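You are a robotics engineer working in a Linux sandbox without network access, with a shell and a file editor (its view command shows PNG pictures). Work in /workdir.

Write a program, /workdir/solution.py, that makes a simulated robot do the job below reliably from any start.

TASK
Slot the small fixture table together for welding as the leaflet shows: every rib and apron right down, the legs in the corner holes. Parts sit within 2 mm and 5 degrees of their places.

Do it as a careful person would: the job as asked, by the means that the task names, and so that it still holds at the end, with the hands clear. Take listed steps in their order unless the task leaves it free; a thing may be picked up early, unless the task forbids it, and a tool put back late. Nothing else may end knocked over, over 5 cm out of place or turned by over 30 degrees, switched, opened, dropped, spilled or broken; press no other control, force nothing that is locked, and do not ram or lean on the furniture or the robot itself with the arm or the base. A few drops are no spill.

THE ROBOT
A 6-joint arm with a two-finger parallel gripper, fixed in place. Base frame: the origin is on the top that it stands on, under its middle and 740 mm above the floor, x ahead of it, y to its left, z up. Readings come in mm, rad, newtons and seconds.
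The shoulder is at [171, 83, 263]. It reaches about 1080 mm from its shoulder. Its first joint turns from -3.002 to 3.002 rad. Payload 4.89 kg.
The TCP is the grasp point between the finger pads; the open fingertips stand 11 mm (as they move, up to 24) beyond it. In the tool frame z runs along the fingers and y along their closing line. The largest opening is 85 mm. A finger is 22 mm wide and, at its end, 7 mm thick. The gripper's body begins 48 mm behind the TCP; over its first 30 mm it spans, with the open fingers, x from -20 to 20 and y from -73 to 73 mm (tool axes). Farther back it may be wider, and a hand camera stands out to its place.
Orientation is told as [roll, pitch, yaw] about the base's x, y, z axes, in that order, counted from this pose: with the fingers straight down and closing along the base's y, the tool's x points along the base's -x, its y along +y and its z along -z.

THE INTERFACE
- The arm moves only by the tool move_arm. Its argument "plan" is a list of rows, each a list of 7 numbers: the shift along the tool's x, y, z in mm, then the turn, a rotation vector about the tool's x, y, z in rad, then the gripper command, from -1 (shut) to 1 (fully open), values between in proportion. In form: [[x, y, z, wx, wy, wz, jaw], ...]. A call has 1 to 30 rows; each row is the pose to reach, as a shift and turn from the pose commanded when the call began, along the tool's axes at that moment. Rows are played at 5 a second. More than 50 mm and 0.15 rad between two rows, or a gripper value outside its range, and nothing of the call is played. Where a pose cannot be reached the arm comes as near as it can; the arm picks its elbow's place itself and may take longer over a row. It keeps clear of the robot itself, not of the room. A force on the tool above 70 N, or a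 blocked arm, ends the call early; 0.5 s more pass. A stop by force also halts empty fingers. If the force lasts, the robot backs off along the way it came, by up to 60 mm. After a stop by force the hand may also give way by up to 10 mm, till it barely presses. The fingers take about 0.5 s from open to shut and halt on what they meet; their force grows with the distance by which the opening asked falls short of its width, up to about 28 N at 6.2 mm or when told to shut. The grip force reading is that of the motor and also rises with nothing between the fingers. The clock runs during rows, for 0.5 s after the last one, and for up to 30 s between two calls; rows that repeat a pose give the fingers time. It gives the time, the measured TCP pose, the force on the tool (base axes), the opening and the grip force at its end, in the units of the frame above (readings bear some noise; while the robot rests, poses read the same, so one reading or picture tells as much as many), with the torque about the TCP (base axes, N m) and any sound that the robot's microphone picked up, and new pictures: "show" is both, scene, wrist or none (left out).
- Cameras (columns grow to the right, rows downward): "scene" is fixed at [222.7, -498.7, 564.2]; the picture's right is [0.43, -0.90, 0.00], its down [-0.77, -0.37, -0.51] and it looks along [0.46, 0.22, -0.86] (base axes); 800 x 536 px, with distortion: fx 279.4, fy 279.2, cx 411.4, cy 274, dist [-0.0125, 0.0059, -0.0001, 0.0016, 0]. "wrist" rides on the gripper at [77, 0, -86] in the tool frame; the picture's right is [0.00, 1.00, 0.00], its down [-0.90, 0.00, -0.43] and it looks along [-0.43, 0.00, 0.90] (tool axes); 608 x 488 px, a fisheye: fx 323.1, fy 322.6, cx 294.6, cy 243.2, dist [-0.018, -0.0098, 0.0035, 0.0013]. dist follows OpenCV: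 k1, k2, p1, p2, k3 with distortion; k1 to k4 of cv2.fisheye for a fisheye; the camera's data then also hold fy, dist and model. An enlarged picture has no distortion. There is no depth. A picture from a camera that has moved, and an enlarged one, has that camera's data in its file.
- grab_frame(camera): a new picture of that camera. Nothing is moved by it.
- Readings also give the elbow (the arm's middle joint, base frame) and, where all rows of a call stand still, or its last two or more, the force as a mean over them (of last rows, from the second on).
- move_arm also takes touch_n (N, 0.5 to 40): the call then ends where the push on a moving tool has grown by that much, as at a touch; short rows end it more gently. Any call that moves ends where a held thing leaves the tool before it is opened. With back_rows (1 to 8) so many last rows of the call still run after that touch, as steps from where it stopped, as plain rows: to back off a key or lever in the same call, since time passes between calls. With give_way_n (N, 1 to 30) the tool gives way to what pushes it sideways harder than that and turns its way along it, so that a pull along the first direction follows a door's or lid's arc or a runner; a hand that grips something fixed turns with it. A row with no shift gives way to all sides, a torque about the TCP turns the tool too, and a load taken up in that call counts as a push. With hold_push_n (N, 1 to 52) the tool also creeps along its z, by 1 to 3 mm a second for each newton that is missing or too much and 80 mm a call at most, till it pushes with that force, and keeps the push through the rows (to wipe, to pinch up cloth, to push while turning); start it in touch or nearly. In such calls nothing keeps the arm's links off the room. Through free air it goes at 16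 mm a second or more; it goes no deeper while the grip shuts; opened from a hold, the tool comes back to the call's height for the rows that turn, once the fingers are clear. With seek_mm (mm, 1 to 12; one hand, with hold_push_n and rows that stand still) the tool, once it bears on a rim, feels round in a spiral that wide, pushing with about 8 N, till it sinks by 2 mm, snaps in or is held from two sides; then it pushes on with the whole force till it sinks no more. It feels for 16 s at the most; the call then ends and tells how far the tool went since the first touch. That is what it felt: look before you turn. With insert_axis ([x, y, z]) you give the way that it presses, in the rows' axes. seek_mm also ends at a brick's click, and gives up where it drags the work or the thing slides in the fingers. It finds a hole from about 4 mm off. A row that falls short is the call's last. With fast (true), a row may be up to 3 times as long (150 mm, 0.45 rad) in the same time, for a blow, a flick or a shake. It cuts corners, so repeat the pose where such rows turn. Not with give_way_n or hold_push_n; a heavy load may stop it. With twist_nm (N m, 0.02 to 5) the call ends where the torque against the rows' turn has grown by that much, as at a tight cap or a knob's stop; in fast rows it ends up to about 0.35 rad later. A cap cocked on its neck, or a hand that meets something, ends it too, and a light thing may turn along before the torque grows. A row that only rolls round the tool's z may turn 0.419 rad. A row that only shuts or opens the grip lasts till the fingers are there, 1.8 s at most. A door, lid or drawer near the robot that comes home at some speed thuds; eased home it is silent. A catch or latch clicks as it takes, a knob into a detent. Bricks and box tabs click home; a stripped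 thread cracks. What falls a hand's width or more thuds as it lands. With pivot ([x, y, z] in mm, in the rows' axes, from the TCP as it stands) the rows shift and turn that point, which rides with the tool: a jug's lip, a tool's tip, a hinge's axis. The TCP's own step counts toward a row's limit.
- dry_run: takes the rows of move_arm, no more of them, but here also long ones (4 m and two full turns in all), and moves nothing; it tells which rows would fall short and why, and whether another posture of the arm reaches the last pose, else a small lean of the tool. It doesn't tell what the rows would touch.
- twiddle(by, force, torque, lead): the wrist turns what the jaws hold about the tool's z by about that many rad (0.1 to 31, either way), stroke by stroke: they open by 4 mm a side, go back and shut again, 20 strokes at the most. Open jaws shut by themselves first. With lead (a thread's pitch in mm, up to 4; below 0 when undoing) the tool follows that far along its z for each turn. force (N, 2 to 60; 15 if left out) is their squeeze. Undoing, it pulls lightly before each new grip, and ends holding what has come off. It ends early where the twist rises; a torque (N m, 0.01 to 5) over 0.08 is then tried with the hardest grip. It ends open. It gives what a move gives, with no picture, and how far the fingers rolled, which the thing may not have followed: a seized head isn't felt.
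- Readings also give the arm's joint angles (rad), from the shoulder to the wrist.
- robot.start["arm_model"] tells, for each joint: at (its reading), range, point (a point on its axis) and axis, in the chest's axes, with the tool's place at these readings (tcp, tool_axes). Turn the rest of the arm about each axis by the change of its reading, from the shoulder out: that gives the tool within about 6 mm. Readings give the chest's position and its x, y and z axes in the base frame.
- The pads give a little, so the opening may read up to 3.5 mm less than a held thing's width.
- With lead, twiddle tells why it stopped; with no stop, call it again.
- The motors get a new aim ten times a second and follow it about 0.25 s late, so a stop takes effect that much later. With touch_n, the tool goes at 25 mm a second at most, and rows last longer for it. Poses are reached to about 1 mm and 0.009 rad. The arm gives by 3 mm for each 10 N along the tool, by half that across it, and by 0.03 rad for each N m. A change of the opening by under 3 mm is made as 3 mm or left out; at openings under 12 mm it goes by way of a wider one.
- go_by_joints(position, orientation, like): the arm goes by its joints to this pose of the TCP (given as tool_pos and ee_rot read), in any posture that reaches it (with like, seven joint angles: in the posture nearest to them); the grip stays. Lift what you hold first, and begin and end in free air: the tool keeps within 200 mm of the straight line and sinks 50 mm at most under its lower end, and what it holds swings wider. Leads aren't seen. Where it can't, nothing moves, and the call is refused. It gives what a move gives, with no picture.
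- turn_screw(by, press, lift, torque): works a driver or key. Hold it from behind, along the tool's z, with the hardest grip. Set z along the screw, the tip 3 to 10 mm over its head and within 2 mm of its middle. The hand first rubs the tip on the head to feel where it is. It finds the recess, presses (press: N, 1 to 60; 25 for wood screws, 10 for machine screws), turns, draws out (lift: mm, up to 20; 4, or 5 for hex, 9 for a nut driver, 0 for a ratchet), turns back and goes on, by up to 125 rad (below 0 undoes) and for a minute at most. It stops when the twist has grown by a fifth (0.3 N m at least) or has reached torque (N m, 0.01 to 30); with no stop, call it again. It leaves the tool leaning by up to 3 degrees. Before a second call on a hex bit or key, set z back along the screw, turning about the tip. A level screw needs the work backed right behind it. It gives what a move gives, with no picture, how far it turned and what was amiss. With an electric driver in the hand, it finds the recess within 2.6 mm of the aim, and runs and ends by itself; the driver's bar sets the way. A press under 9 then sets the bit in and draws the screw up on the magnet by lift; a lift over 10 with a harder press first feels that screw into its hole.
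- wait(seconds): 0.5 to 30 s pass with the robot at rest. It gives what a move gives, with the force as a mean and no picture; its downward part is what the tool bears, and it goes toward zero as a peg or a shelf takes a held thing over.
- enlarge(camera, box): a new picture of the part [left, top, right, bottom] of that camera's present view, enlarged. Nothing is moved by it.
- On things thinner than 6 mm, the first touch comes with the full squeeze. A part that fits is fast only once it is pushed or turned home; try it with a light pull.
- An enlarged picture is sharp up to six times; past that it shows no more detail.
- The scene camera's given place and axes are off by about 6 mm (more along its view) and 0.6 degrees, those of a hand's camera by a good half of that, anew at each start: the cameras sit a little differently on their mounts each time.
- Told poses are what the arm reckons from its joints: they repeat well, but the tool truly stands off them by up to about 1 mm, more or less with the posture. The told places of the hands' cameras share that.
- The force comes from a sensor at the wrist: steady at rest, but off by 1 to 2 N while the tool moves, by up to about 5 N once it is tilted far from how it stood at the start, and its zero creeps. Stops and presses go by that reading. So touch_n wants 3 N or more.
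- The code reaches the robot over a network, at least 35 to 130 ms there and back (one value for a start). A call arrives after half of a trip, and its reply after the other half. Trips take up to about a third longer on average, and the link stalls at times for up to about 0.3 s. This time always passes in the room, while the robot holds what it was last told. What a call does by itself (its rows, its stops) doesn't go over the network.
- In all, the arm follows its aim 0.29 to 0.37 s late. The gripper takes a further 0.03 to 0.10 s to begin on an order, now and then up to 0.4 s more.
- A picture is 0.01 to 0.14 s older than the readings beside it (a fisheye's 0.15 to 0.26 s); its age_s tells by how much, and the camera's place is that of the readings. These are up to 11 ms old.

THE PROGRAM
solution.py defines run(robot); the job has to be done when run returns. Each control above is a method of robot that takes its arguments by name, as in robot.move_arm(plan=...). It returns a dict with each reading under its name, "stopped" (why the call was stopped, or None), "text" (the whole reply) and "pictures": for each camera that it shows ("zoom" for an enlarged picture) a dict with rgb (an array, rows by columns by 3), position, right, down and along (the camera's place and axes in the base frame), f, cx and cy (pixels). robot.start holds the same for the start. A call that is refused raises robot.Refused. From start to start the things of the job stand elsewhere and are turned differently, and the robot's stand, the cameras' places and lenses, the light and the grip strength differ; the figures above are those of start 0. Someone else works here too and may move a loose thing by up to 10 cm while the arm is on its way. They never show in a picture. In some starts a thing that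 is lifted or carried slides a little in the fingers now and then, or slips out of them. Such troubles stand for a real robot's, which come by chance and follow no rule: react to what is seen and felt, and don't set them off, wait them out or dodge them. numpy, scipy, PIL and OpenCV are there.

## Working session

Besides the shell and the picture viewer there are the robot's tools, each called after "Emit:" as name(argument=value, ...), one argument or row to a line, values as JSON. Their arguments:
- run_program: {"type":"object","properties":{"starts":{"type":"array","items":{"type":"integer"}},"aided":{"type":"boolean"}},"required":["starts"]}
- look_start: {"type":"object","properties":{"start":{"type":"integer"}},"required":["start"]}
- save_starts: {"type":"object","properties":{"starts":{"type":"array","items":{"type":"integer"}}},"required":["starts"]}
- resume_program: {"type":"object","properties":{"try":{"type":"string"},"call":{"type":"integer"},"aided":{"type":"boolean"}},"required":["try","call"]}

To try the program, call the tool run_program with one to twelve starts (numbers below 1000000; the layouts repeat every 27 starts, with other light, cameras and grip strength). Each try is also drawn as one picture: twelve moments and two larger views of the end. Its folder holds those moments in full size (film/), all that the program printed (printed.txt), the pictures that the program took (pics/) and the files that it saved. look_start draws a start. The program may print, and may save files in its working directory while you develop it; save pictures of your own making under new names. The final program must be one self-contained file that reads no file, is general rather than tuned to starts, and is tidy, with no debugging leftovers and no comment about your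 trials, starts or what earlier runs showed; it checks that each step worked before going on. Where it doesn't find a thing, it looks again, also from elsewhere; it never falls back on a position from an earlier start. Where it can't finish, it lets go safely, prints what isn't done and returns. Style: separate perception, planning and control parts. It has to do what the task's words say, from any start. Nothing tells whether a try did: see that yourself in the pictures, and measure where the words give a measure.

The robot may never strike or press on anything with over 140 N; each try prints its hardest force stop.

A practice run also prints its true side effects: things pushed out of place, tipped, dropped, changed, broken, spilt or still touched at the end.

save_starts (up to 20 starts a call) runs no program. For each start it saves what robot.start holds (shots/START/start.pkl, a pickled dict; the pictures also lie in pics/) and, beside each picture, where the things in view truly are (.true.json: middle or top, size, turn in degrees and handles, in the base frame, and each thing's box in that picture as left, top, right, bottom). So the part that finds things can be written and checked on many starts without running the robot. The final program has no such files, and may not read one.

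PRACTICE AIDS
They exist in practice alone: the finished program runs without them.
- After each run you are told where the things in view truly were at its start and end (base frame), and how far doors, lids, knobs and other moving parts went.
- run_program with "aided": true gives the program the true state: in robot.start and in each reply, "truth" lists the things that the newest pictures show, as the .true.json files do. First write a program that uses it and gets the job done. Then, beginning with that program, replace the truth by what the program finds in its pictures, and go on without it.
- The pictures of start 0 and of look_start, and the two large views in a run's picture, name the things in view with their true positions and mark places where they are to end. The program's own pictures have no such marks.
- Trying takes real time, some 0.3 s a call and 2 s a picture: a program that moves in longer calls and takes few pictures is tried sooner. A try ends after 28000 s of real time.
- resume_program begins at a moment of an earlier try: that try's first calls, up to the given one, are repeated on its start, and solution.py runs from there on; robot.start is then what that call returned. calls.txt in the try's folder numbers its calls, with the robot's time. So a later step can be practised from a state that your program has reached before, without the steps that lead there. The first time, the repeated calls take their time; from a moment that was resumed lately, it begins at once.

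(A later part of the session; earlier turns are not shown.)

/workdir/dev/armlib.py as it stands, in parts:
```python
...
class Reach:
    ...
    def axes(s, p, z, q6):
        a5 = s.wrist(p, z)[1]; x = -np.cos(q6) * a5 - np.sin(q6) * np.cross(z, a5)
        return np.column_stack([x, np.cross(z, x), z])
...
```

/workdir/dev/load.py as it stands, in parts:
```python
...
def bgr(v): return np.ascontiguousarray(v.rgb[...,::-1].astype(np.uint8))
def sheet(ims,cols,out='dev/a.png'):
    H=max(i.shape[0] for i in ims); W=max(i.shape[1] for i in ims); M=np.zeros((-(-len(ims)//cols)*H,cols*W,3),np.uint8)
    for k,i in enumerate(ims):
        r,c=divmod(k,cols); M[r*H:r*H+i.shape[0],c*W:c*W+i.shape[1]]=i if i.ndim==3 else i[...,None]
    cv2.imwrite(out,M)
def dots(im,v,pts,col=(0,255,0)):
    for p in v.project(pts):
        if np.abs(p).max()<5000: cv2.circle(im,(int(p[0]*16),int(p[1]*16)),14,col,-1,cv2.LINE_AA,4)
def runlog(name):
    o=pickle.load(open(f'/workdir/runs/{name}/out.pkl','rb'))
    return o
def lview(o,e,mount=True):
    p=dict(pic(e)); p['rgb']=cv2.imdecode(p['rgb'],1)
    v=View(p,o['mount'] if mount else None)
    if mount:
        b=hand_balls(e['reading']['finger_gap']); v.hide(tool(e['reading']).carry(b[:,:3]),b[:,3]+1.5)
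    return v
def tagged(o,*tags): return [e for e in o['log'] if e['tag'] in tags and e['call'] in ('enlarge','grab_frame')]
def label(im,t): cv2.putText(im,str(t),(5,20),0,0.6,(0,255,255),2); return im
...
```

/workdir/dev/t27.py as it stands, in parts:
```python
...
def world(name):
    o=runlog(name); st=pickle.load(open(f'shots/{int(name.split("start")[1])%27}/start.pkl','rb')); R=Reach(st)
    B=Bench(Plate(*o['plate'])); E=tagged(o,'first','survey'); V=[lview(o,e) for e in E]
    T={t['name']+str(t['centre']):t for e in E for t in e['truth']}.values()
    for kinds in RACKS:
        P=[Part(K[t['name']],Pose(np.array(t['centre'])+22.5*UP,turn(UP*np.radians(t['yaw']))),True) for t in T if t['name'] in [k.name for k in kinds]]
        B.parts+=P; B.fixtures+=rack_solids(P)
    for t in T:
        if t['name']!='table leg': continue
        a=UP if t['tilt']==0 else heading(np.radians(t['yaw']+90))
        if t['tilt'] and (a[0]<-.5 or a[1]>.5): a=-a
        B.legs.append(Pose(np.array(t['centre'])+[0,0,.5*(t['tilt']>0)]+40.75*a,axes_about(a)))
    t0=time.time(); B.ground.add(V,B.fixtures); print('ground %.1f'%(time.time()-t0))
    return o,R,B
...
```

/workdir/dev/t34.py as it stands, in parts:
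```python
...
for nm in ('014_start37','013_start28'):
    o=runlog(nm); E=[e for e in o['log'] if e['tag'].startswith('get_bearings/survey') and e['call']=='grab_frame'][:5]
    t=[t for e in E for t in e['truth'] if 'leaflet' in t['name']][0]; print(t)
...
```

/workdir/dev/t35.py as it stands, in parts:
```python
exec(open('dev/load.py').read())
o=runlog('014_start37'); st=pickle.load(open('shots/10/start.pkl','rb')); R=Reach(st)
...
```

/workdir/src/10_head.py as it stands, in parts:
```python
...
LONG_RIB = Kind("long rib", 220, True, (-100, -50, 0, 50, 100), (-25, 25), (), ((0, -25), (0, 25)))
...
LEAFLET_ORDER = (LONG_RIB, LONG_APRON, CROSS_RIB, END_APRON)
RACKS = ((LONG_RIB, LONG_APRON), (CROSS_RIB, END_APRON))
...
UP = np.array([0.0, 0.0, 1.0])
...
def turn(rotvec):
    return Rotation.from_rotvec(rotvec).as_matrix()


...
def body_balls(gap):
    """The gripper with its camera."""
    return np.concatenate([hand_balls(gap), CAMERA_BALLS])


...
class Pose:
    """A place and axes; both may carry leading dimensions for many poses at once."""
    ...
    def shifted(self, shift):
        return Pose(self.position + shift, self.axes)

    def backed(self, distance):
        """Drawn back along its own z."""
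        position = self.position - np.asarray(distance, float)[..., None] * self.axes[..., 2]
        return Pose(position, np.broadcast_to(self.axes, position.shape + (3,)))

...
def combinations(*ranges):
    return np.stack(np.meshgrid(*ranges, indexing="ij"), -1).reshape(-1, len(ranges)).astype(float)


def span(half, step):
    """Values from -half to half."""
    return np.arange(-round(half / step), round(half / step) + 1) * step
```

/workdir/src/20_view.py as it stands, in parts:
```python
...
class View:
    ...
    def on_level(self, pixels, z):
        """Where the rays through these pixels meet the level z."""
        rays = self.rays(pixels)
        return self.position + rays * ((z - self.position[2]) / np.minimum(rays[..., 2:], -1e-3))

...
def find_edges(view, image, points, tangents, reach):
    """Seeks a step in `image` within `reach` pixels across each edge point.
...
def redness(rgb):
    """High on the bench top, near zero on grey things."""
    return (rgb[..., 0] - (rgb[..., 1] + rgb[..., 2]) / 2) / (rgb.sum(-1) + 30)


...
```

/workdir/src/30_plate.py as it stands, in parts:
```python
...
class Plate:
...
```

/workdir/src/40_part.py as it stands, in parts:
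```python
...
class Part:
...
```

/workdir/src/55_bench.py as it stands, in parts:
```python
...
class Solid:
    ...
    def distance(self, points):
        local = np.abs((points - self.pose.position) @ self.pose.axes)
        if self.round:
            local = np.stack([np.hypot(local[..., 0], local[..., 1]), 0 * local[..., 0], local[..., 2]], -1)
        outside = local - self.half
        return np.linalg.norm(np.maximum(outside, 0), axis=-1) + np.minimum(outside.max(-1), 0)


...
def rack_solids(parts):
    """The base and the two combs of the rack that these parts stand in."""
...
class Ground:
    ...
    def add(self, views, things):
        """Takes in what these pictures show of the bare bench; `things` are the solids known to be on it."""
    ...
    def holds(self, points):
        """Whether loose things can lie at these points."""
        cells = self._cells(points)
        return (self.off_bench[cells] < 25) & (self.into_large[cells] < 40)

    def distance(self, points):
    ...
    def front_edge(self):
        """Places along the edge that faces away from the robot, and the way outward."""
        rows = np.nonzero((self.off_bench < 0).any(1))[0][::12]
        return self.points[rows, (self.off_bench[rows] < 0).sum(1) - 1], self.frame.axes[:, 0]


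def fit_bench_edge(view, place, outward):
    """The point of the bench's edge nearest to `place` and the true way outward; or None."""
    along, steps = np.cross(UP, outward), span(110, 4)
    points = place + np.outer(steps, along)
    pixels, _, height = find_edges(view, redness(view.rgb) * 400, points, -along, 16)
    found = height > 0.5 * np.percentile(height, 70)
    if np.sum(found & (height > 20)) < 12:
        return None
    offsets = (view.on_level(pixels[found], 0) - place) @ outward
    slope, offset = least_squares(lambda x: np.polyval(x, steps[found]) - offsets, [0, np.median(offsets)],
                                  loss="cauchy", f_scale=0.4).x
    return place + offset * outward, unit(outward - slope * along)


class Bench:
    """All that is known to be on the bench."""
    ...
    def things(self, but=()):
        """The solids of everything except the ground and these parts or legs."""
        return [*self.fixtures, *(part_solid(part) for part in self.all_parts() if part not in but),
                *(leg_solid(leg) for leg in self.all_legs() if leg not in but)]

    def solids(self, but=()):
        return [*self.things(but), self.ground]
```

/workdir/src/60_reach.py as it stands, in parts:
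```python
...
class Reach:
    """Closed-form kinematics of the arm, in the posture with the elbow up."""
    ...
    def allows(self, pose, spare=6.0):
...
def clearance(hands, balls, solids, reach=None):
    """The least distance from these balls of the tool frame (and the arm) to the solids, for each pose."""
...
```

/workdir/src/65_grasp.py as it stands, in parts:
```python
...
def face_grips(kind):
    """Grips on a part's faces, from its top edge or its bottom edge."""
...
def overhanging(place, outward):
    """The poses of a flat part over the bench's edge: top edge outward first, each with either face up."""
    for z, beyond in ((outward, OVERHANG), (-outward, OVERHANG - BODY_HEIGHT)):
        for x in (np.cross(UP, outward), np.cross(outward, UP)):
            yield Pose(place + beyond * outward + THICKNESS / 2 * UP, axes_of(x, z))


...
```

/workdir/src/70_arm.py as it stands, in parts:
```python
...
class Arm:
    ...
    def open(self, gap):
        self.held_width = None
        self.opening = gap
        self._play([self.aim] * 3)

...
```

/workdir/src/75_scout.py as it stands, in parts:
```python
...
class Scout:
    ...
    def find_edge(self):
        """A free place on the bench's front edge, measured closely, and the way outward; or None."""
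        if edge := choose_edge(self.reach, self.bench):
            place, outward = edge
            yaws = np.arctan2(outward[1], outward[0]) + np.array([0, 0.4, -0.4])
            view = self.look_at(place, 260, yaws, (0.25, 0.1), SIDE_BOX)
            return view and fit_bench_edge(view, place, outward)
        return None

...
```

View /workdir/dev/a.png

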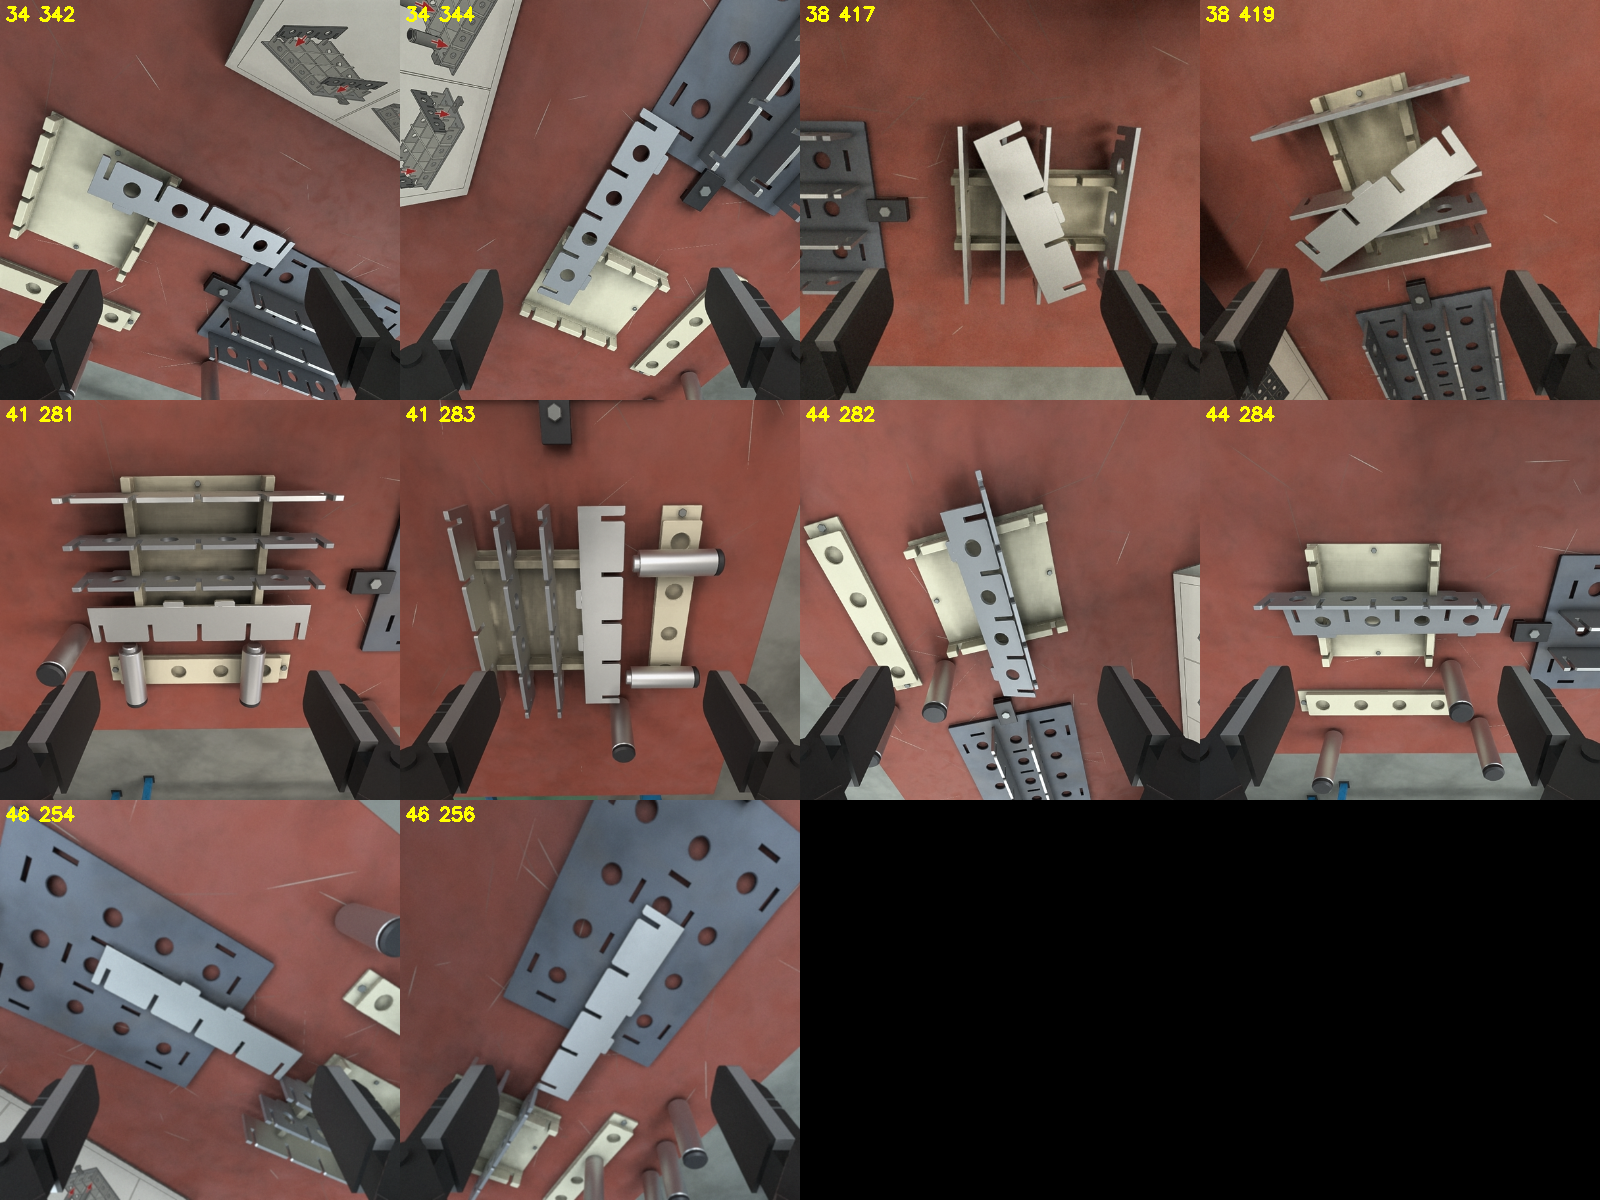

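```bash
cd /workdir; for s in 34 38 41 44 46; do echo == $s; grep -B5 -m1 "cannot be grasped" runs/014_start$s/trace.txt | cut -c1-150; done; grep -h fit_bench_edge runs/014*/trace.txt | awk '{print $4}' | sort | uniq -c
cat > dev/t36.py <<'E'
exec(open('dev/load.py').read())
ims=[]
for s in (34,38,41,44):
    o=runlog(f'014_start{s}'); E=[e for e in o['log'] if 'find_edge' in e['tag'] and e['call']=='enlarge'][:1]
    L=[l for l in open(f'runs/014_start{s}/trace.txt') if 'choose_edge' in l][0]
    p=np.array(L.split('([')[1].split(']')[0].split(),float)
    for e in E:
        v=lview(o,e); im=bgr(v); dots(im,v,p+np.outer(span(110,4),[0,1,0])); ims.append(label(cv2.resize(im,(400,360)),f"{s} {e['n']}"))
sheet(ims,4)
E
python dev/t36.py
```

```text
== 34
 167   434 fit_seated_part long rib d[ 0.16 -0.17 -0.37] r[-1.  9.  2.] 0.78 [0.1s]
 169   437 fit_seated_part long apron d[ 0.54  0.28 -0.29] r[2. 2. 0.] 0.97 [0.1s]
 169   437 plan_part_move None [0.9s]
 169   437 choose_edge None [0.1s]
 169   437 plan_part_move None [0.9s]
 169   437 SETBACK the long apron cannot be grasped where it is [ 343.2 -450.7  185. ]
== 38
 276   722 fit_seated_part long apron d[-0.14 -0.21 -0.19] r[-2. -0. -1.] 0.87 [0.1s]
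 279   732 fit_seated_part long apron d[-0.03  0.3  -0.31] r[ 0.  5. -1.] 0.95 [0.1s]
 279   732 plan_part_move None [1.5s]
 279   732 choose_edge None [0.1s]
 279   732 plan_part_move None [1.5s]
 279   732 SETBACK the cross rib cannot be grasped where it is [ 317.9 -401.   184.5]
== 41
 133   353 find_stray_part (P[ 384.9 -809.2   25.6], 0.88) [4.1s]
 133   353 plan_part_move None [0.5s]
 133   353 choose_edge ([ 549.02 -115.44    0.  ], [ 1. -0.  0.]) [0.1s]
 136   366 fit_bench_edge None [0.0s]
 136   366 plan_part_move None [0.5s]
 136   366 SETBACK the long rib cannot be grasped where it is [ 553.8 -116.3  153.8]
== 44
 114   300 fit_seated_part long rib d[ 0.38 -0.29 -0.06] r[-2.  4.  1.] 0.81 [0.1s]
 114   300 plan_part_move None [0.9s]
 114   300 choose_edge ([ 548.74 -111.54    0.  ], [1. 0. 0.]) [0.1s]
 116   306 fit_bench_edge None [0.0s]
 116   306 plan_part_move None [0.9s]
 116   306 SETBACK the long apron cannot be grasped where it is [ 553.4 -111.9  154.6]
== 46
 150   404 find_stray_part (P[ 267.2 -640.1   13. ], 0.84) [4.1s]
 150   404 plan_part_move None [0.8s]
 150   404 choose_edge ([ 498.67 -334.28    0.  ], [1. 0. 0.]) [0.0s]
 152   414 fit_bench_edge None [0.0s]
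 152   414 plan_part_move None [0.7s]
 152   414 SETBACK the long rib cannot be grasped where it is [ 502.3 -334.9  152.5]
     25 NoneTraceback (most recent call last):
  File "/workdir/dev/t36.py", line 6, in <module>
    p=np.array(L.split('([')[1].split(']')[0].split(),float)
               ~~~~~~~~~~~~~^^^
IndexError: list index out of range
```

View /workdir/dev/a.png

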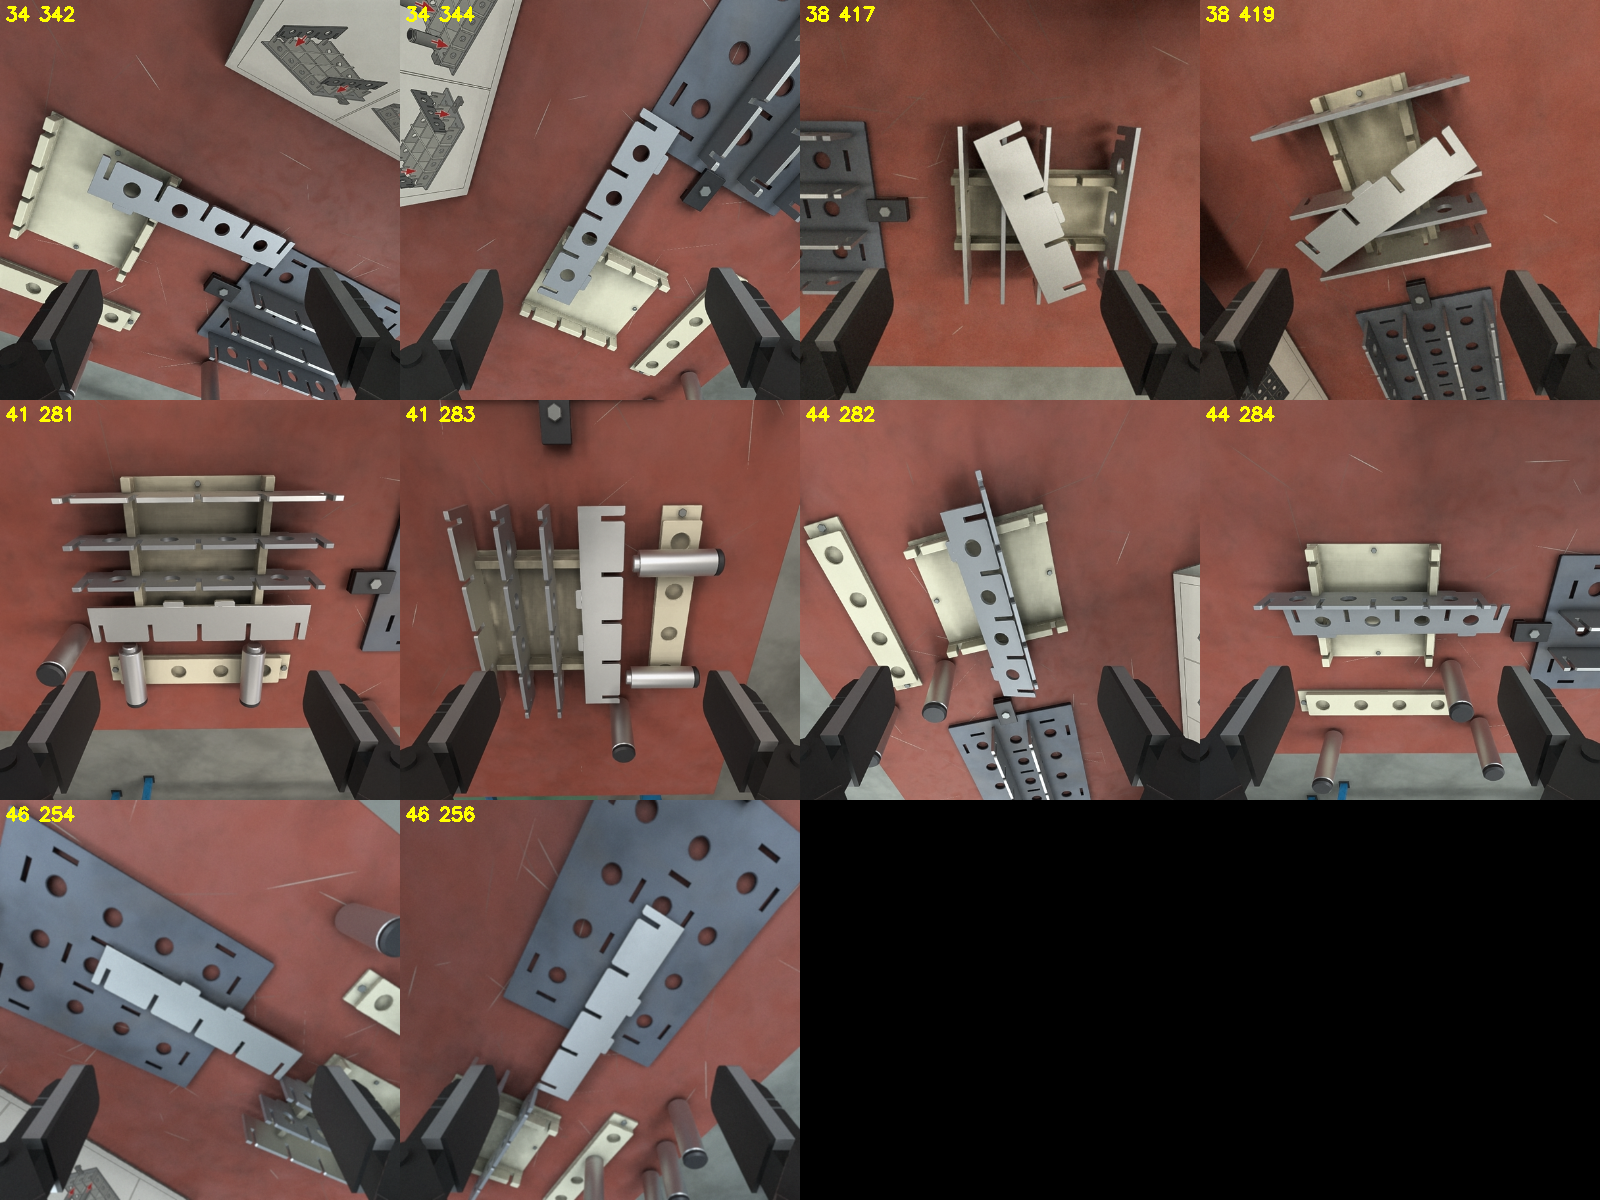

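```bash
cd /workdir; cat > dev/t36.py <<'E'
exec(open('dev/load.py').read())
for s in (41,44,46):
    o=runlog(f'014_start{s}'); e=[e for e in o['log'] if 'find_edge' in e['tag'] and e['call']=='enlarge'][0]
    L=[l for l in open(f'runs/014_start{s}/trace.txt') if 'choose_edge' in l][0]
    p=np.array(L.split('([')[1].split(']')[0].split(),float); v=lview(o,e); out=np.array([1.,0,0]); along=np.cross(UP,out)
    for sg in (1,-1):
        px,_,h=find_edges(v,redness(v.rgb)*400,p+np.outer(span(110,4),along),sg*along,16); print(s,sg,h[::5].round(),v.on_level(px,0)[::5,0].round(1))
K={k.name:k for k in LEAFLET_ORDER}
def world(name):
    o=runlog(name); st=pickle.load(open(f'shots/{int(name.split("start")[1])%27}/start.pkl','rb')); R=Reach(st)
    B=Bench(Plate(*o['plate'])); E=[e for e in o['log'] if e['tag'].startswith('get_bearings/survey') and e['call']=='grab_frame']; V=[lview(o,e) for e in E]
    T={t['name']+str(t['centre']):t for e in E for t in e['truth']}.values()
    for kinds in RACKS:
        P=[Part(K[t['name']],Pose(np.array(t['centre'])+22.5*UP,turn(UP*np.radians(t['yaw']))),True) for t in T if t['name'] in [k.name for k in kinds]]
        B.parts+=P; B.fixtures+=rack_solids(P)
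    for t in T:
        if t['name']!='table leg': continue
        B.legs.append(Pose(np.array(t['centre'])+40.75*UP,np.eye(3)))
    B.ground.add(V,B.things())
    return o,R,B
for s in (34,38):
    o,reach,bench=world(f'014_start{s}'); print(s,bench.plate.centre,[l.position[:2] for l in bench.legs])
    places, outward = bench.ground.front_edge()
    patch = combinations(np.arange(-70, 1, 10), np.arange(-130, 131, 10), [4]) @ bench.ground.frame.axes.T
    grip = next(grip for grip in face_grips(LONG_RIB) if grip.hand.position[2] > 12); print(grip)
    for place in places[::2]:
        hands = [pose.shifted(4 * outward) @ grip.hand for pose in overhanging(place, outward)][:2]
        print(place[:2].round(),'%.0f %.1f'%(min(solid.distance(place + patch).min() for solid in bench.things()),bench.ground.distance(place + patch).min()),bench.ground.holds(place + patch + 15 * outward).all(),[(bool(reach.allows(h)),bool(reach.allows(h.backed(45))),bool(reach.allows(h.shifted(150*UP),2)),round(float(clearance(h,body_balls(17),bench.solids(),reach)),1)) for h in hands])
E
python dev/t36.py
```

```text
41 1 [67. 71. 67. 69. 66. 69. 70. 64. 62. 62. 68. 67.] [548.1 548.2 548.2 548.2 548.2 548.2 548.3 548.3 548.3 548.3 548.3 548.3]
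41 -1 [2. 2. 2. 1. 2. 1. 1. 1. 2. 2. 2. 3.] [551.6 543.4 545.2 551.1 545.4 545.1 543.3 546.7 545.2 545.4 546.7 544. ]
44 1 [66. 64. 65. 64. 66. 66. 67. 66. 64. 64. 69. 67.] [548.5 548.5 548.5 548.6 548.5 548.5 548.5 548.6 548.6 548.5 548.5 548.5]
44 -1 [1. 2. 2. 4. 2. 2. 2. 1. 2. 1. 2. 4.] [551.6 545.8 545.6 546.2 545.6 543.6 541.1 546.6 546.2 545.  545.8 540.8]
46 1 [49. 48. 52. 52. 52. 50. 49. 49. 51. 53. 50. 47.] [500.5 500.5 500.6 500.6 500.6 500.6 500.7 500.7 500.6 500.6 500.6 500.6]
46 -1 [2. 2. 1. 1. 1. 3. 1. 2. 2. 2. 3. 2.] [494.  496.5 495.  498.2 498.1 498.4 498.2 491.4 496.5 494.4 498.7 493.1]
34 [ 331.3147 -450.3037    6.    ] [array([ 497., -924.]), array([ 509., -836.]), array([ 511., -698.]), array([ 468., -522.])]
Grip(hand=Pose(position=array([ 4.1579,  0.    , 12.7221]), axes=array([[-0.9856,  0.    , -0.1692],
       [ 0.    ,  1.    ,  0.    ],
       [ 0.1692,  0.    , -0.9856]])), gap=np.float64(17.0), width=4.0, cost=np.float64(0.4625), seats=np.True_)
[  515. -1099.] 32 4.0 False [(False, False, False, -20.0), (False, False, False, -20.0)]
[  551. -1051.] -4 4.0 False [(False, False, False, 6.0), (False, False, False, 6.0)]
[  551. -1003.] -4 4.0 False [(False, False, False, 6.0), (False, False, False, 4.7)]
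[ 551. -955.] -4 4.0 True [(False, False, False, 6.0), (False, False, False, 6.0)]
[ 551. -907.] -4 4.0 True [(False, False, False, 6.0), (False, False, False, 6.0)]
[ 551. -859.] -4 4.0 True [(False, False, False, 6.0), (False, False, False, 6.0)]
[ 551. -811.] -4 4.0 True [(False, False, False, 6.0), (False, False, False, 6.0)]
[ 551. -763.] -4 4.0 True [(False, False, False, 6.0), (False, False, False, 6.0)]
[ 551. -715.] -4 4.0 True [(False, False, False, 6.0), (False, False, False, 6.0)]
[ 551. -667.] -4 4.0 True [(False, False, False, 6.0), (False, False, False, 6.0)]
[ 551. -619.] -4 4.0 True [(False, False, False, 6.0), (False, False, False, 6.0)]
[ 551. -571.] -4 4.0 True [(False, False, False, 6.0), (False, False, False, 6.0)]
[ 551. -523.] 1 4.0 True [(False, False, False, 6.0), (False, False, False, 6.0)]
[ 551. -475.] 1 4.0 True [(False, False, False, 6.0), (False, False, False, 6.0)]
[ 551. -427.] 1 4.0 True [(False, False, False, 6.0), (False, False, False, 6.0)]
[ 551. -379.] 6 4.0 True [(False, False, False, 6.0), (False, False, False, 6.0)]
[ 551. -331.] 50 4.0 True [(False, False, True, 6.0), (False, False, False, 6.0)]
[ 551. -283.] 63 4.0 True [(True, False, True, 6.0), (False, False, False, 6.0)]
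[ 552. -235.] 63 4.0 True [(True, False, True, 6.0), (False, False, True, 6.0)]
[ 552. -187.] 64 4.0 True [(True, False, True, 6.0), (True, False, True, 6.0)]
[ 552. -139.] 67 4.0 True [(True, False, True, 6.4), (True, False, True, 6.0)]
[550. -91.] 65 4.0 True [(True, True, True, 6.0), (True, False, True, 6.0)]
[550. -43.] 65 4.0 True [(True, True, True, 6.0), (True, False, True, 6.0)]
[550.   5.] 65 4.0 True [(True, True, True, 6.0), (True, True, True, 6.0)]
[550.  53.] 66 4.0 True [(True, False, True, 6.0), (True, True, True, 6.0)]
[550. 101.] 87 4.0 False [(True, False, True, 6.0), (True, True, True, 6.0)]
[550. 149.] 124 4.0 False [(True, False, True, 6.0), (True, False, True, 6.0)]
[496. 198.] 152 4.0 False [(True, True, True, -13.7), (True, True, True, -13.7)]
38 [ 329.174  -401.1341    6.    ] [array([ 449., -867.]), array([ 389., -673.]), array([ 529., -654.]), array([ 432., -569.])]
Grip(hand=Pose(position=array([ 4.1579,  0.    , 12.7221]), axes=array([[-0.9856,  0.    , -0.1692],
       [ 0.    ,  1.    ,  0.    ],
       [ 0.1692,  0.    , -0.9856]])), gap=np.float64(17.0), width=4.0, cost=np.float64(0.4625), seats=np.True_)
[  527. -1053.] 44 4.0 False [(False, False, False, -13.7), (False, False, False, -13.7)]
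[  551. -1005.] 20 4.0 False [(False, False, False, 6.0), (False, False, False, 6.0)]
[ 551. -957.] 19 4.0 False [(False, False, False, 6.0), (False, False, False, 6.0)]
[ 553. -909.] 21 4.0 True [(False, False, False, 6.0), (False, False, False, 6.0)]
[ 553. -861.] 22 4.0 True [(False, False, False, 3.3), (False, False, False, 6.0)]
[ 553. -813.] 17 4.0 True [(False, False, False, 1.9), (False, False, False, 6.0)]
[ 553. -765.] -4 4.0 True [(False, False, False, 4.0), (False, False, False, 2.5)]
[ 555. -717.] -4 4.0 True [(False, False, False, 6.0), (False, False, False, 2.9)]
[ 555. -669.] -4 4.0 True [(False, False, False, 6.0), (False, False, False, 6.0)]
[ 555. -621.] -4 4.0 True [(False, False, False, 6.0), (False, False, False, 6.0)]
[ 555. -573.] -4 4.0 True [(False, False, False, 6.0), (False, False, False, 6.0)]
[ 555. -525.] -4 4.0 True [(False, False, False, 6.0), (False, False, False, 6.0)]
[ 553. -477.] 34 4.0 True [(False, False, False, 6.0), (False, False, False, 6.0)]
[ 553. -429.] 39 4.0 True [(False, False, False, 6.0), (False, False, False, 6.0)]
[ 553. -381.] 65 4.0 True [(False, False, False, 6.0), (False, False, False, 6.0)]
[ 553. -333.] 67 4.0 True [(False, False, True, 6.0), (False, False, False, 6.0)]
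[ 553. -285.] 67 4.0 True [(True, False, True, 6.0), (False, False, False, 6.0)]
[ 553. -237.] 67 4.0 True [(True, False, True, 6.0), (False, False, True, 6.0)]
[ 551. -189.] 65 4.0 True [(True, False, True, 6.0), (True, False, True, 6.0)]
[ 551. -141.] 66 4.0 True [(True, False, True, 6.0), (True, False, True, 6.0)]
[551. -93.] 67 4.0 True [(True, False, True, 6.0), (True, False, True, 6.0)]
[551. -45.] 67 4.0 True [(True, True, True, 6.0), (True, False, True, 6.0)]
[551.   3.] 67 4.0 True [(True, False, True, 6.0), (True, False, True, 6.0)]
[551.  51.] 67 4.0 True [(True, False, True, 6.0), (True, True, True, 6.0)]
[550.  99.] 65 4.0 True [(True, False, True, 6.0), (True, True, True, 6.0)]
[550. 147.] 83 4.0 False [(True, False, True, 6.0), (True, False, True, 6.0)]
[550. 195.] 120 4.0 False [(True, False, True, 6.0), (True, False, True, 6.0)]
[468. 243.] 140 4.0 False [(True, True, True, -13.7), (True, True, True, -21.3)]
```

```bash
cd /workdir; for f in runs/01[0-3]_*/trace.txt; do grep -H -A2 "SETBACK" $f | cut -c6-160; done | head -50; grep -B1 "SETBACK the held" runs/014*/trace.txt | grep -v "DROP\|^--" | grep -v SETBACK | cut -c1-150; sed -n '/DROP advance_part.slot_in 8 11/,+22p' runs/014_start38/trace.txt | cut -c1-150
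```

```text
012_start30/trace.txt: 227   586 SETBACK the end apron is not in the hand as it was grasped [ 326.6 -599.4  113.5]
012_start30/trace.txt- 238   615 find_legs  [0.7s]
012_start30/trace.txt- 238   615 surest_leg P[ 464.4 -646.7   81.4] -> P[ 464.4 -646.6   81.6] [0. 0. 1.] [1.0s]

012_start30/trace.txt: 369   952 SETBACK a leg is not down in its hole [ 410.  -565.4  181.3]
012_start30/trace.txt- 378   974 find_legs ((P[ 378.4 -573.8   83.4], 0.50), (P[ 291.3 -388.8   12.5], 0.45), (P[ 279.1 -403.    40. ], 0.45), (P[ 265.9 -6
012_start30/trace.txt- 382   983 find_legs  [0.8s]

012_start30/trace.txt: 539  1382 SETBACK a leg is not down in its hole [ 346.8 -582.9  178. ]
012_start30/trace.txt- 549  1411 find_legs ((P[ 415.  -600.8  124.5], 0.45), (P[ 413.4 -522.3  131.2], 0.43), (P[ 240.7 -428.1   12.5], 0.40), (P[ 266.9 -4
012_start30/trace.txt- 553  1421 find_legs  [0.6s]

012_start30/trace.txt: 614  1577 SETBACK the arm did not get where it was sent [ 220.1 -159.4  195.9]
012_start30/trace.txt: 623  1600 SETBACK the arm did not get where it was sent [ 235.9 -101.5  201.7]
012_start30/trace.txt: 631  1621 SETBACK the arm did not get where it was sent [248.  -47.2 202.4]
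012_start30/trace.txt: 637  1641 SETBACK the arm did not get where it was sent [264.2  -2.1 202.4]
012_start30/trace.txt: 645  1662 SETBACK the arm did not get where it was sent [247.8  50.4 203. ]
012_start30/trace.txt: 653  1684 SETBACK the arm did not get where it was sent [242.1  96.6 201.6]
012_start30/trace.txt: 655  1687 SETBACK the arm did not get where it was sent [241.9  96.6 203.6]
012_start30/trace.txt: 657  1689 SETBACK the arm did not get where it was sent [241.9  96.6 203.6]
012_start30/trace.txt- 659  1691 END
013_start32/trace.txt: 117   296 SETBACK the held thing slipped in or out of the fingers [ 257.2 -484.4   79.4]
013_start32/trace.txt- 128   322 find_stray_part (P[ 264.6 -562.    48.4], 0.89) [5.4s]
013_start32/trace.txt- 134   343 find_stray_part (P[ 264.9 -561.8   48.1], 0.87) [5.1s]
013_start45/trace.txt: 119   291 SETBACK the held thing slipped in or out of the fingers [ 391.  -555.8  109.1]
013_start45/trace.txt- 128   310 surest_leg P[ 539.7 -865.2   11.7] -> P[ 539.9 -865.    12.2] [ 1.   -0.04 -0.01] [1.1s]
013_start45/trace.txt- 134   327 find_stray_part (P[ 375.9 -612.6   47.9], 0.88) [5.3s]

013_start45/trace.txt: 192   481 SETBACK the held thing slipped in or out of the fingers [ 332.  -192.   109.4]
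013_start45/trace.txt- 204   513 find_stray_part (P[ 329.9 -180.3   63.4], 0.89) [3.0s]
013_start45/trace.txt- 206   522 fit_seated_part long rib d[ 0.02 -0.14 -0.54] r[-1.  4.  1.] 0.78 [0.1s]

013_start45/trace.txt: 222   572 SETBACK the held thing slipped in or out of the fingers [ 328.6 -443.7  113. ]
013_start45/trace.txt- 233   597 find_stray_part (P[ 330.3 -391.    55.6], 0.94) [3.1s]
013_start45/trace.txt- 239   616 find_stray_part (P[ 330.4 -391.1   55.2], 0.99) [3.3s]
runs/014_start38/trace.txt- 253   666 STOP advance_part/slot_in stopped in row 14: the held thing left the tool; the commanded pose is now the measure
  96   240 DROP advance_part/slot_in 8 11
  98   244 fit_held_part long rib d[ -4.55   0.82 -27.42] r[-0.  0. -1.] 0.75 [0.2s]
 102   266 SEEK advance_part/slot_in/lower None
 102   266 lower 1.39 [0.0s]
 107   277 fit_seated_part long rib d[1.09 0.05 3.72] r[  0. -34.  -1.] 0.62 [0.1s]
 107   277 plan_press P[ 303.8 -318.9   76.9] [0.0s]
 115   305 fit_seated_part long rib d[ 0.86 -0.    3.71] r[  0. -35.  -1.] 0.62 [0.1s]
 115   305 plan_press P[ 304.1 -319.2   77. ] [0.0s]
 123   334 fit_seated_part long rib d[ 0.7  -0.01  3.73] r[  0. -35.  -1.] 0.60 [0.1s]
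 123   334 plan_press P[ 304.2 -319.2   77. ] [0.0s]
 131   364 fit_seated_part long rib d[ 0.6  -0.02  3.75] r[  0. -34.  -1.] 0.62 [0.1s]
 131   364 SETBACK a long rib is not down in its place [ 240.3 -401.4  184.6]
 136   376 fit_seated_part long rib d[ 0.03 -0.32 -0.15] r[-2.  1. -0.] 0.92 [0.1s]
 136   376 plan_part_move Move(cost 0.00 w4 final True P[ 304.2 -401.1   46. ]) [0.1s]
 144   392 fit_held_part long rib d[-0.43  0.36 -0.  ] r[ 0.  1. -1.] 0.51 [0.2s]
 144   392 SETBACK the long rib is not in the hand as it was grasped [ 303.6 -406.2   69.6]
 156   420 find_stray_part (P[ 302.8 -412.    51.3], 0.97) [4.0s]
 158   430 fit_seated_part long rib d[ 0.13 -0.34 -0.28] r[-2.  2. -0.] 0.94 [0.1s]
 158   430 plan_part_move Move(cost 0.00 w4 final True P[ 304.2 -401.1   46. ]) [0.1s]
 165   445 fit_held_part long rib d[0.5  0.98 0.02] r[-0. -6. -2.] 0.98 [0.3s]
 167   448 lower -0.29 [0.0s]
 172   458 fit_seated_part long rib d[ 0.06 -0.17 -0.08] r[-1.  3.  0.] 0.82 [0.1s]
 174   462 plan_part_move Move(cost 0.00 w4 final True P[ 404.2 -401.2   46. ]) [0.1s]
```

```bash
cd /workdir; cat src/50_leg.py; sed -n '/DROP/,$p' runs/014_start41/trace.txt | sed -n '3,22p' | cut -c1-130
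```

```text
# ======================================================================================
# Perception: legs
# ======================================================================================

def darkness(view):
    """Near 1 on things as black as a leg's cap, near 0 on the bench, steel and the floor."""
    if "darkness" not in view.cache:
        red = redness(view.rgb)
        bench = (red > 0.12) & ~view.hidden
        level = np.median(view.rgb[bench, 0]) if bench.mean() > 0.03 else 1.4 * np.median(view.rgb[~view.hidden])
        black = np.clip((0.75 - view.rgb.max(-1) / level) / 0.25, 0, 1) * np.clip((0.13 - red) / 0.08, 0, 1)
        view.cache["darkness"] = (black * ~view.hidden).astype(np.float32)
    return view.cache["darkness"]


class LegSight:
    """Legs with these cap places and axes, as they show from a camera."""

    def __init__(self, caps, axes, camera):
        self.caps, self.axes = caps[:, None], axes[:, None]
        sight = camera - self.caps
        self.above = (sight * self.axes).sum(-1, keepdims=True)
        across = sight - self.above * self.axes
        self.aside = np.linalg.norm(across, axis=-1, keepdims=True) + 1e-6
        self.near = across / self.aside
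        self.side = np.cross(self.axes, self.near)

    def ring(self, depth, radius, angles):
        """Points and tangents round the leg, `depth` below the cap's top; angle 0 faces the camera."""
        cos, sin = np.cos(angles)[..., None], np.sin(angles)[..., None]
        middle = self.caps - np.asarray(depth, float)[..., None] * self.axes
        return middle + radius * (cos * self.near + sin * self.side), cos * self.side - sin * self.near

    def edges(self, count, whole=True):
        """Points and tangents of the cap's rim, its seam, both flanks and the foot, and which of them show.

        Of a leg that is not seen whole, only the end that stands out of the table counts.
        """
        arc = np.linspace(-1.3, 1.3, count)
        grazing = np.arccos(np.minimum(LEG_RADIUS / self.aside[..., 0], 1))
        depths = np.linspace(CAP_HEIGHT + 3, LEG_LENGTH - SPIGOT_HEIGHT - (4 if whole else BODY_HEIGHT + 8), count)
        rim = self.ring(1.3, LEG_RADIUS - 0.2, arc + np.pi * (self.above[..., 0] > 0))
        seam = self.ring(np.where(grazing > 0, CAP_HEIGHT, 1.3), LEG_RADIUS - 0.2, arc)
        flanks = [(self.ring(depths, LEG_RADIUS, sign * grazing + 0 * arc)[0], self.axes + 0 * rim[1])
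                  for sign in (-1, 1)]
        foot = self.ring(LEG_LENGTH - SPIGOT_HEIGHT, LEG_RADIUS, arc)
        points, tangents = (np.concatenate(group, 1) for group in zip(rim, seam, *flanks, foot))
        group = np.arange(5 * count) // count
        shows = (group < 2) | (self.aside[..., 0] > 2 * LEG_RADIUS) & (whole | (group < 4))
        return points, tangents, shows

    def blackness(self, view):
        """How much blacker the cap is than what lies round it, and whether that can be seen."""
        arc = np.linspace(-1.0, 1.0, 4)
        far = arc + np.pi * (self.above[..., 0] > 0)
        band = self.ring(3.3, LEG_RADIUS, arc)[0]
        cap = np.concatenate([band, np.where(self.above > 0.3 * self.aside, self.ring(0, 9.5, far)[0], band)], 1)
        beyond = self.ring(-3.0, LEG_RADIUS + 3.5, far)[0]
        body = self.ring(CAP_HEIGHT + 7, LEG_RADIUS + 3, arc)[0]
        beside = [self.ring(3.0, LEG_RADIUS + 4.5, sign * (np.pi / 2 + 0.3 * arc))[0] for sign in (-1, 1)]
        inside = view.project(cap)
        around = sample(darkness(view), view.project(np.concatenate([beyond, body, *beside], 1)))
        around = around.reshape(len(cap), 4, -1).mean(2)
        contrast = sample(darkness(view), inside).mean(1) - (around.max(1) + around.mean(1)) / 2
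        return contrast, view.clear(inside).mean(1) > 0.7


def leg_support(views, caps, axes, blur=1.0):
    """How well the pictures bear out a leg at each of these places (0 to 1)."""
    total, count = np.zeros(len(caps)), np.zeros(len(caps))
    for view in views:
        sight = LegSight(caps, axes, view.position)
        points, tangents, shows = sight.edges(6)
        support, seen = edge_support(view, points, tangents, blur)
        found, visible = ((values * shows).reshape(len(caps), 5, -1).sum(2) for values in (support, seen))
        edges = np.exp((visible * np.log(0.1 + found / np.maximum(visible, 1))).sum(1) / np.maximum(visible.sum(1), 1))
        black, in_view = sight.blackness(view)
        total += in_view * np.log(edges * np.clip(black, 0.04, 0.6) / 0.6) / 2
        count += in_view
    return np.exp(total / np.maximum(count, 1)) * np.minimum(count / min(len(views), 2), 1) ** 2


def black_spots(view):
    """A map of black spots of a cap's size, and the pixels of its peaks."""
    size = view.focal[0] * 4.0 / view.position[2]
    soft = [cv2.GaussianBlur(darkness(view), (0, 0), size * k) for k in (0.5, 1.8, 4.5)]
    spot = np.maximum(soft[0] - soft[1], 1.5 * (soft[1] - soft[2]))
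    rows, columns = np.nonzero((spot == ndimage.maximum_filter(spot, int(6 * size))) & (spot > 0.12))
    return cv2.dilate(np.clip(spot, 0, 0.7), np.ones((3, 3))), np.column_stack([columns, rows])


def cap_candidates(views, heights, wanted, count):
    """Wanted places at these heights where the rays to black spots in several pictures meet."""
    maps, peaks = zip(*map(black_spots, views))
    places = np.concatenate([view.on_level(pixels, z) for view, pixels in zip(views, peaks) for z in heights])
    places = places[wanted(places)]
    if not len(places):
        return places
    pixels = [view.project(places) for view in views]
    seen = np.array([view.clear(p) for view, p in zip(views, pixels)])
    values = np.array([sample(spots, p) for spots, p in zip(maps, pixels)])
    scores = (np.sqrt(values) * seen).sum(0) / np.maximum(seen.sum(0), 2)
    return places[best_apart(places, scores, 8, count)]


def sunk(caps, axes):
    """How far these legs would reach below the bench top."""
    rim = LEG_RADIUS * np.hypot(axes[..., 0], axes[..., 1])
    return np.maximum(rim - np.minimum(caps[..., 2], caps[..., 2] - axes[..., 2] * LEG_LENGTH), 0)


def climb_leg(views, cap, axis, freedom):
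    """The best-supported leg near this one, and its support.

    `freedom` scales the search for the cap's place (first row) and for the axis (second row).
    """
    for size, move in zip(np.geomspace(3.0, 0.4, 8), np.random.default_rng(0).normal(size=(8, 80, 2, 3))):
        move[0] = 0
        caps = cap + size * move[:, 0] * freedom[0]
        axes = unit(axis + 2 * size / LEG_LENGTH * move[:, 1] * freedom[1])
        support = leg_support(views, caps, axes, 1.0 if size < 1.5 else 2.0) - 0.01 * sunk(caps, axes)
        cap, axis = caps[np.argmax(support)], axes[np.argmax(support)]
    return Pose(cap, axes_about(axis)), support.max()


def directions(tilts):
    return np.array([np.sin(tilt) * heading(angle) + np.cos(tilt) * UP for tilt in tilts
                     for angle in np.linspace(0, 2 * np.pi, 1 + int(48 * np.sin(tilt)), endpoint=False)])


def find_legs(views, wanted, count=8):
    """Likely legs among the wanted places, the surest first, each with its support."""
    level, free, fixed = (1, 1, 0), (1, 1, 1), (0, 0, 0)
    standing = cap_candidates(views, (LEG_LENGTH, LEG_LENGTH + SPIGOT_HEIGHT), wanted, 20 * count)
    lying = cap_candidates(views, (12, 16, 20, 24), wanted, 15 * count) * level + LEG_RADIUS * UP
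    leaning = cap_candidates(views, np.arange(12, 135, 4), wanted, 5 * count)
    found = []
    for caps, tilts, freedom, likelihood in ((standing, [0], (free, fixed), 1.0),
                                             (lying, [np.pi / 2], (level, level), 1.0),
                                             (leaning, np.arange(0.2, 2.3, 0.16), (free, free), 0.88)):
        if not len(caps):
            continue
        axes = np.tile(directions(tilts), (len(caps), 1))
        caps = np.repeat(caps, len(axes) // len(caps), 0) + 2 * axes * freedom[0]
        support = leg_support(views, caps, axes, 2.0) - 0.01 * sunk(caps, axes)
        for i in best_apart(caps, support, 8, 2 * count):
            leg, best = climb_leg(views, caps[i], axes[i], np.array(freedom))
            found.append((leg, best * likelihood))
    caps = np.array([leg.position for leg, _ in found]).reshape(-1, 3)
    return [found[i] for i in best_apart(caps, [support for _, support in found], 20, count)]


def fit_leg(views, leg, shift, tilt, reaches, whole=True):
    def edges(pose, view):
        points, tangents, shows = LegSight(np.zeros((1, 3)), UP[None], camera_in(pose, view)).edges(14, whole)
        return points[shows], tangents[shows]

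    return fit_edges(views, edges, leg, (*np.broadcast_to(shift, 3), tilt, tilt, 1e-6), reaches)


def surest_leg(views, guess, wanted):
    """The leg that close pictures show at `guess` or another wanted place, or None."""
    guesses = [climb_leg(views, guess.position, guess.axes[:, 2], np.array([(1, 1, 1), (0, 0, 0)])),
               *find_legs(views, wanted, 3)]
    fits = [(*fit_leg(views, leg, 2, 0.05, (5, 3, 2)), support) for leg, support in guesses]
    leg, share, support = max(fits, key=lambda fit: fit[1] + fit[2] / 2)
    if share + support / 2 < 0.93:
        return None
    return Pose(leg.position, np.eye(3)) if tilt_of(leg.axes[:, 2]) < 0.025 else leg


def fit_held_leg(view, hand, held):
    """A leg's pose in the hand, which differs from `held` where a picture shows that it has slid."""
    legs = hand @ held.shifted(combinations(span(18, 1.0), [0], span(18, 1.0)))
    axes = np.broadcast_to(legs.axes[:, 2], legs.position.shape)
    likely = best_apart(legs.position, leg_support([view], legs.position, axes, 1.5), 3, 6)
    _, unslid = fit_leg([view], hand @ held, 1.0, 0.015, (6, 3, 2))
    leg, share = max((fit_leg([view], Pose(legs.position[i], legs.axes), 1.5, 0.015, (6, 3, 2)) for i in likely),
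                     key=lambda fit: fit[1])
    return held.shifted((hand.inverse() @ leg).position - held.position) if share > max(0.7, unslid + 0.2) else held


def fit_set_leg(views, socket):
    """The pose of a leg that stands among the ribs in or beside this socket, or None."""
    caps = socket.position + combinations(span(12, 0.8), span(12, 0.8), np.arange(-1, 7.5, 0.8))
    support = np.zeros(len(caps))
    for view in views:
        points, tangents, _ = LegSight(caps, np.tile(UP, (len(caps), 1)), view.position).edges(8, False)
        rim, seam, left, right, _ = edge_support(view, points, tangents, 1.2)[0].reshape(len(caps), 5, -1).mean(2).T
        support += (2 * seam + rim + (left + right) / 2) / 4 / len(views)
    if support.max() < 0.38:
        return None
    leg, _ = fit_leg(views, Pose(caps[np.argmax(support)], np.eye(3)), 0.7, 0.02, (3, 2), False)
    return Pose(leg.position, np.eye(3))


def stands_in(leg, socket):
    shift = leg.position - socket.position
    return np.linalg.norm(shift[:2]) < 3.5 and abs(shift[2]) < 2.7


  64   180 surest_leg P[ 396.8 -882.6   80.8] -> None None [1.1s]
  68   189 surest_leg P[ 386.  -750.5   81.6] -> None None [1.1s]
  74   202 find_legs ((P[ 473.1 -885.9   23.5], 0.65), (P[ 336.3 -758.9   10.9], 0.43), (P[ 276.  -710.6  130. ], 0.41), (P[ 338.1
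  78   213 surest_leg P[ 473.1 -885.9   23.5] -> None None [1.2s]
  82   223 surest_leg P[ 276.  -710.6  130. ] -> None None [1.0s]
  86   232 surest_leg P[ 338.1 -855.5   12.5] -> None None [1.2s]
  90   242 surest_leg P[ 271.6 -793.4  106.1] -> None None [1.0s]
  94   251 surest_leg P[ 324.9 -849.1   83.7] -> None None [1.1s]
  98   260 surest_leg P[ 336.7 -802.6   44.9] -> None None [1.1s]
 102   268 surest_leg P[ 336.7 -851.1   39.1] -> None None [1.2s]
 113   293 find_legs ((P[ 387.7 -942.5   82. ], 0.67), (P[ 504.7 -592.2   82.5], 0.61), (P[ 472.8 -884.9   21.2], 0.58), (P[ 474.9
 117   309 surest_leg P[ 472.8 -884.9   21.2] -> P[ 472.5 -884.9   22.5] [ 1.   -0.01 -0.02] [1.2s]
 121   320 surest_leg P[ 474.9 -751.3   24.3] -> P[ 474.6 -749.9   22.2] [ 1.    0.01 -0.01] [1.2s]
 127   337 find_stray_part (P[ 384.8 -809.2   25.4], 0.87) [4.0s]
 133   353 find_stray_part (P[ 384.9 -809.2   25.6], 0.88) [4.1s]
 133   353 plan_part_move None [0.5s]
 133   353 choose_edge ([ 549.02 -115.44    0.  ], [ 1. -0.  0.]) [0.1s]
 136   366 fit_bench_edge None [0.0s]
 136   366 plan_part_move None [0.5s]
 136   366 SETBACK the long rib cannot be grasped where it is [ 553.8 -116.3  153.8]
```

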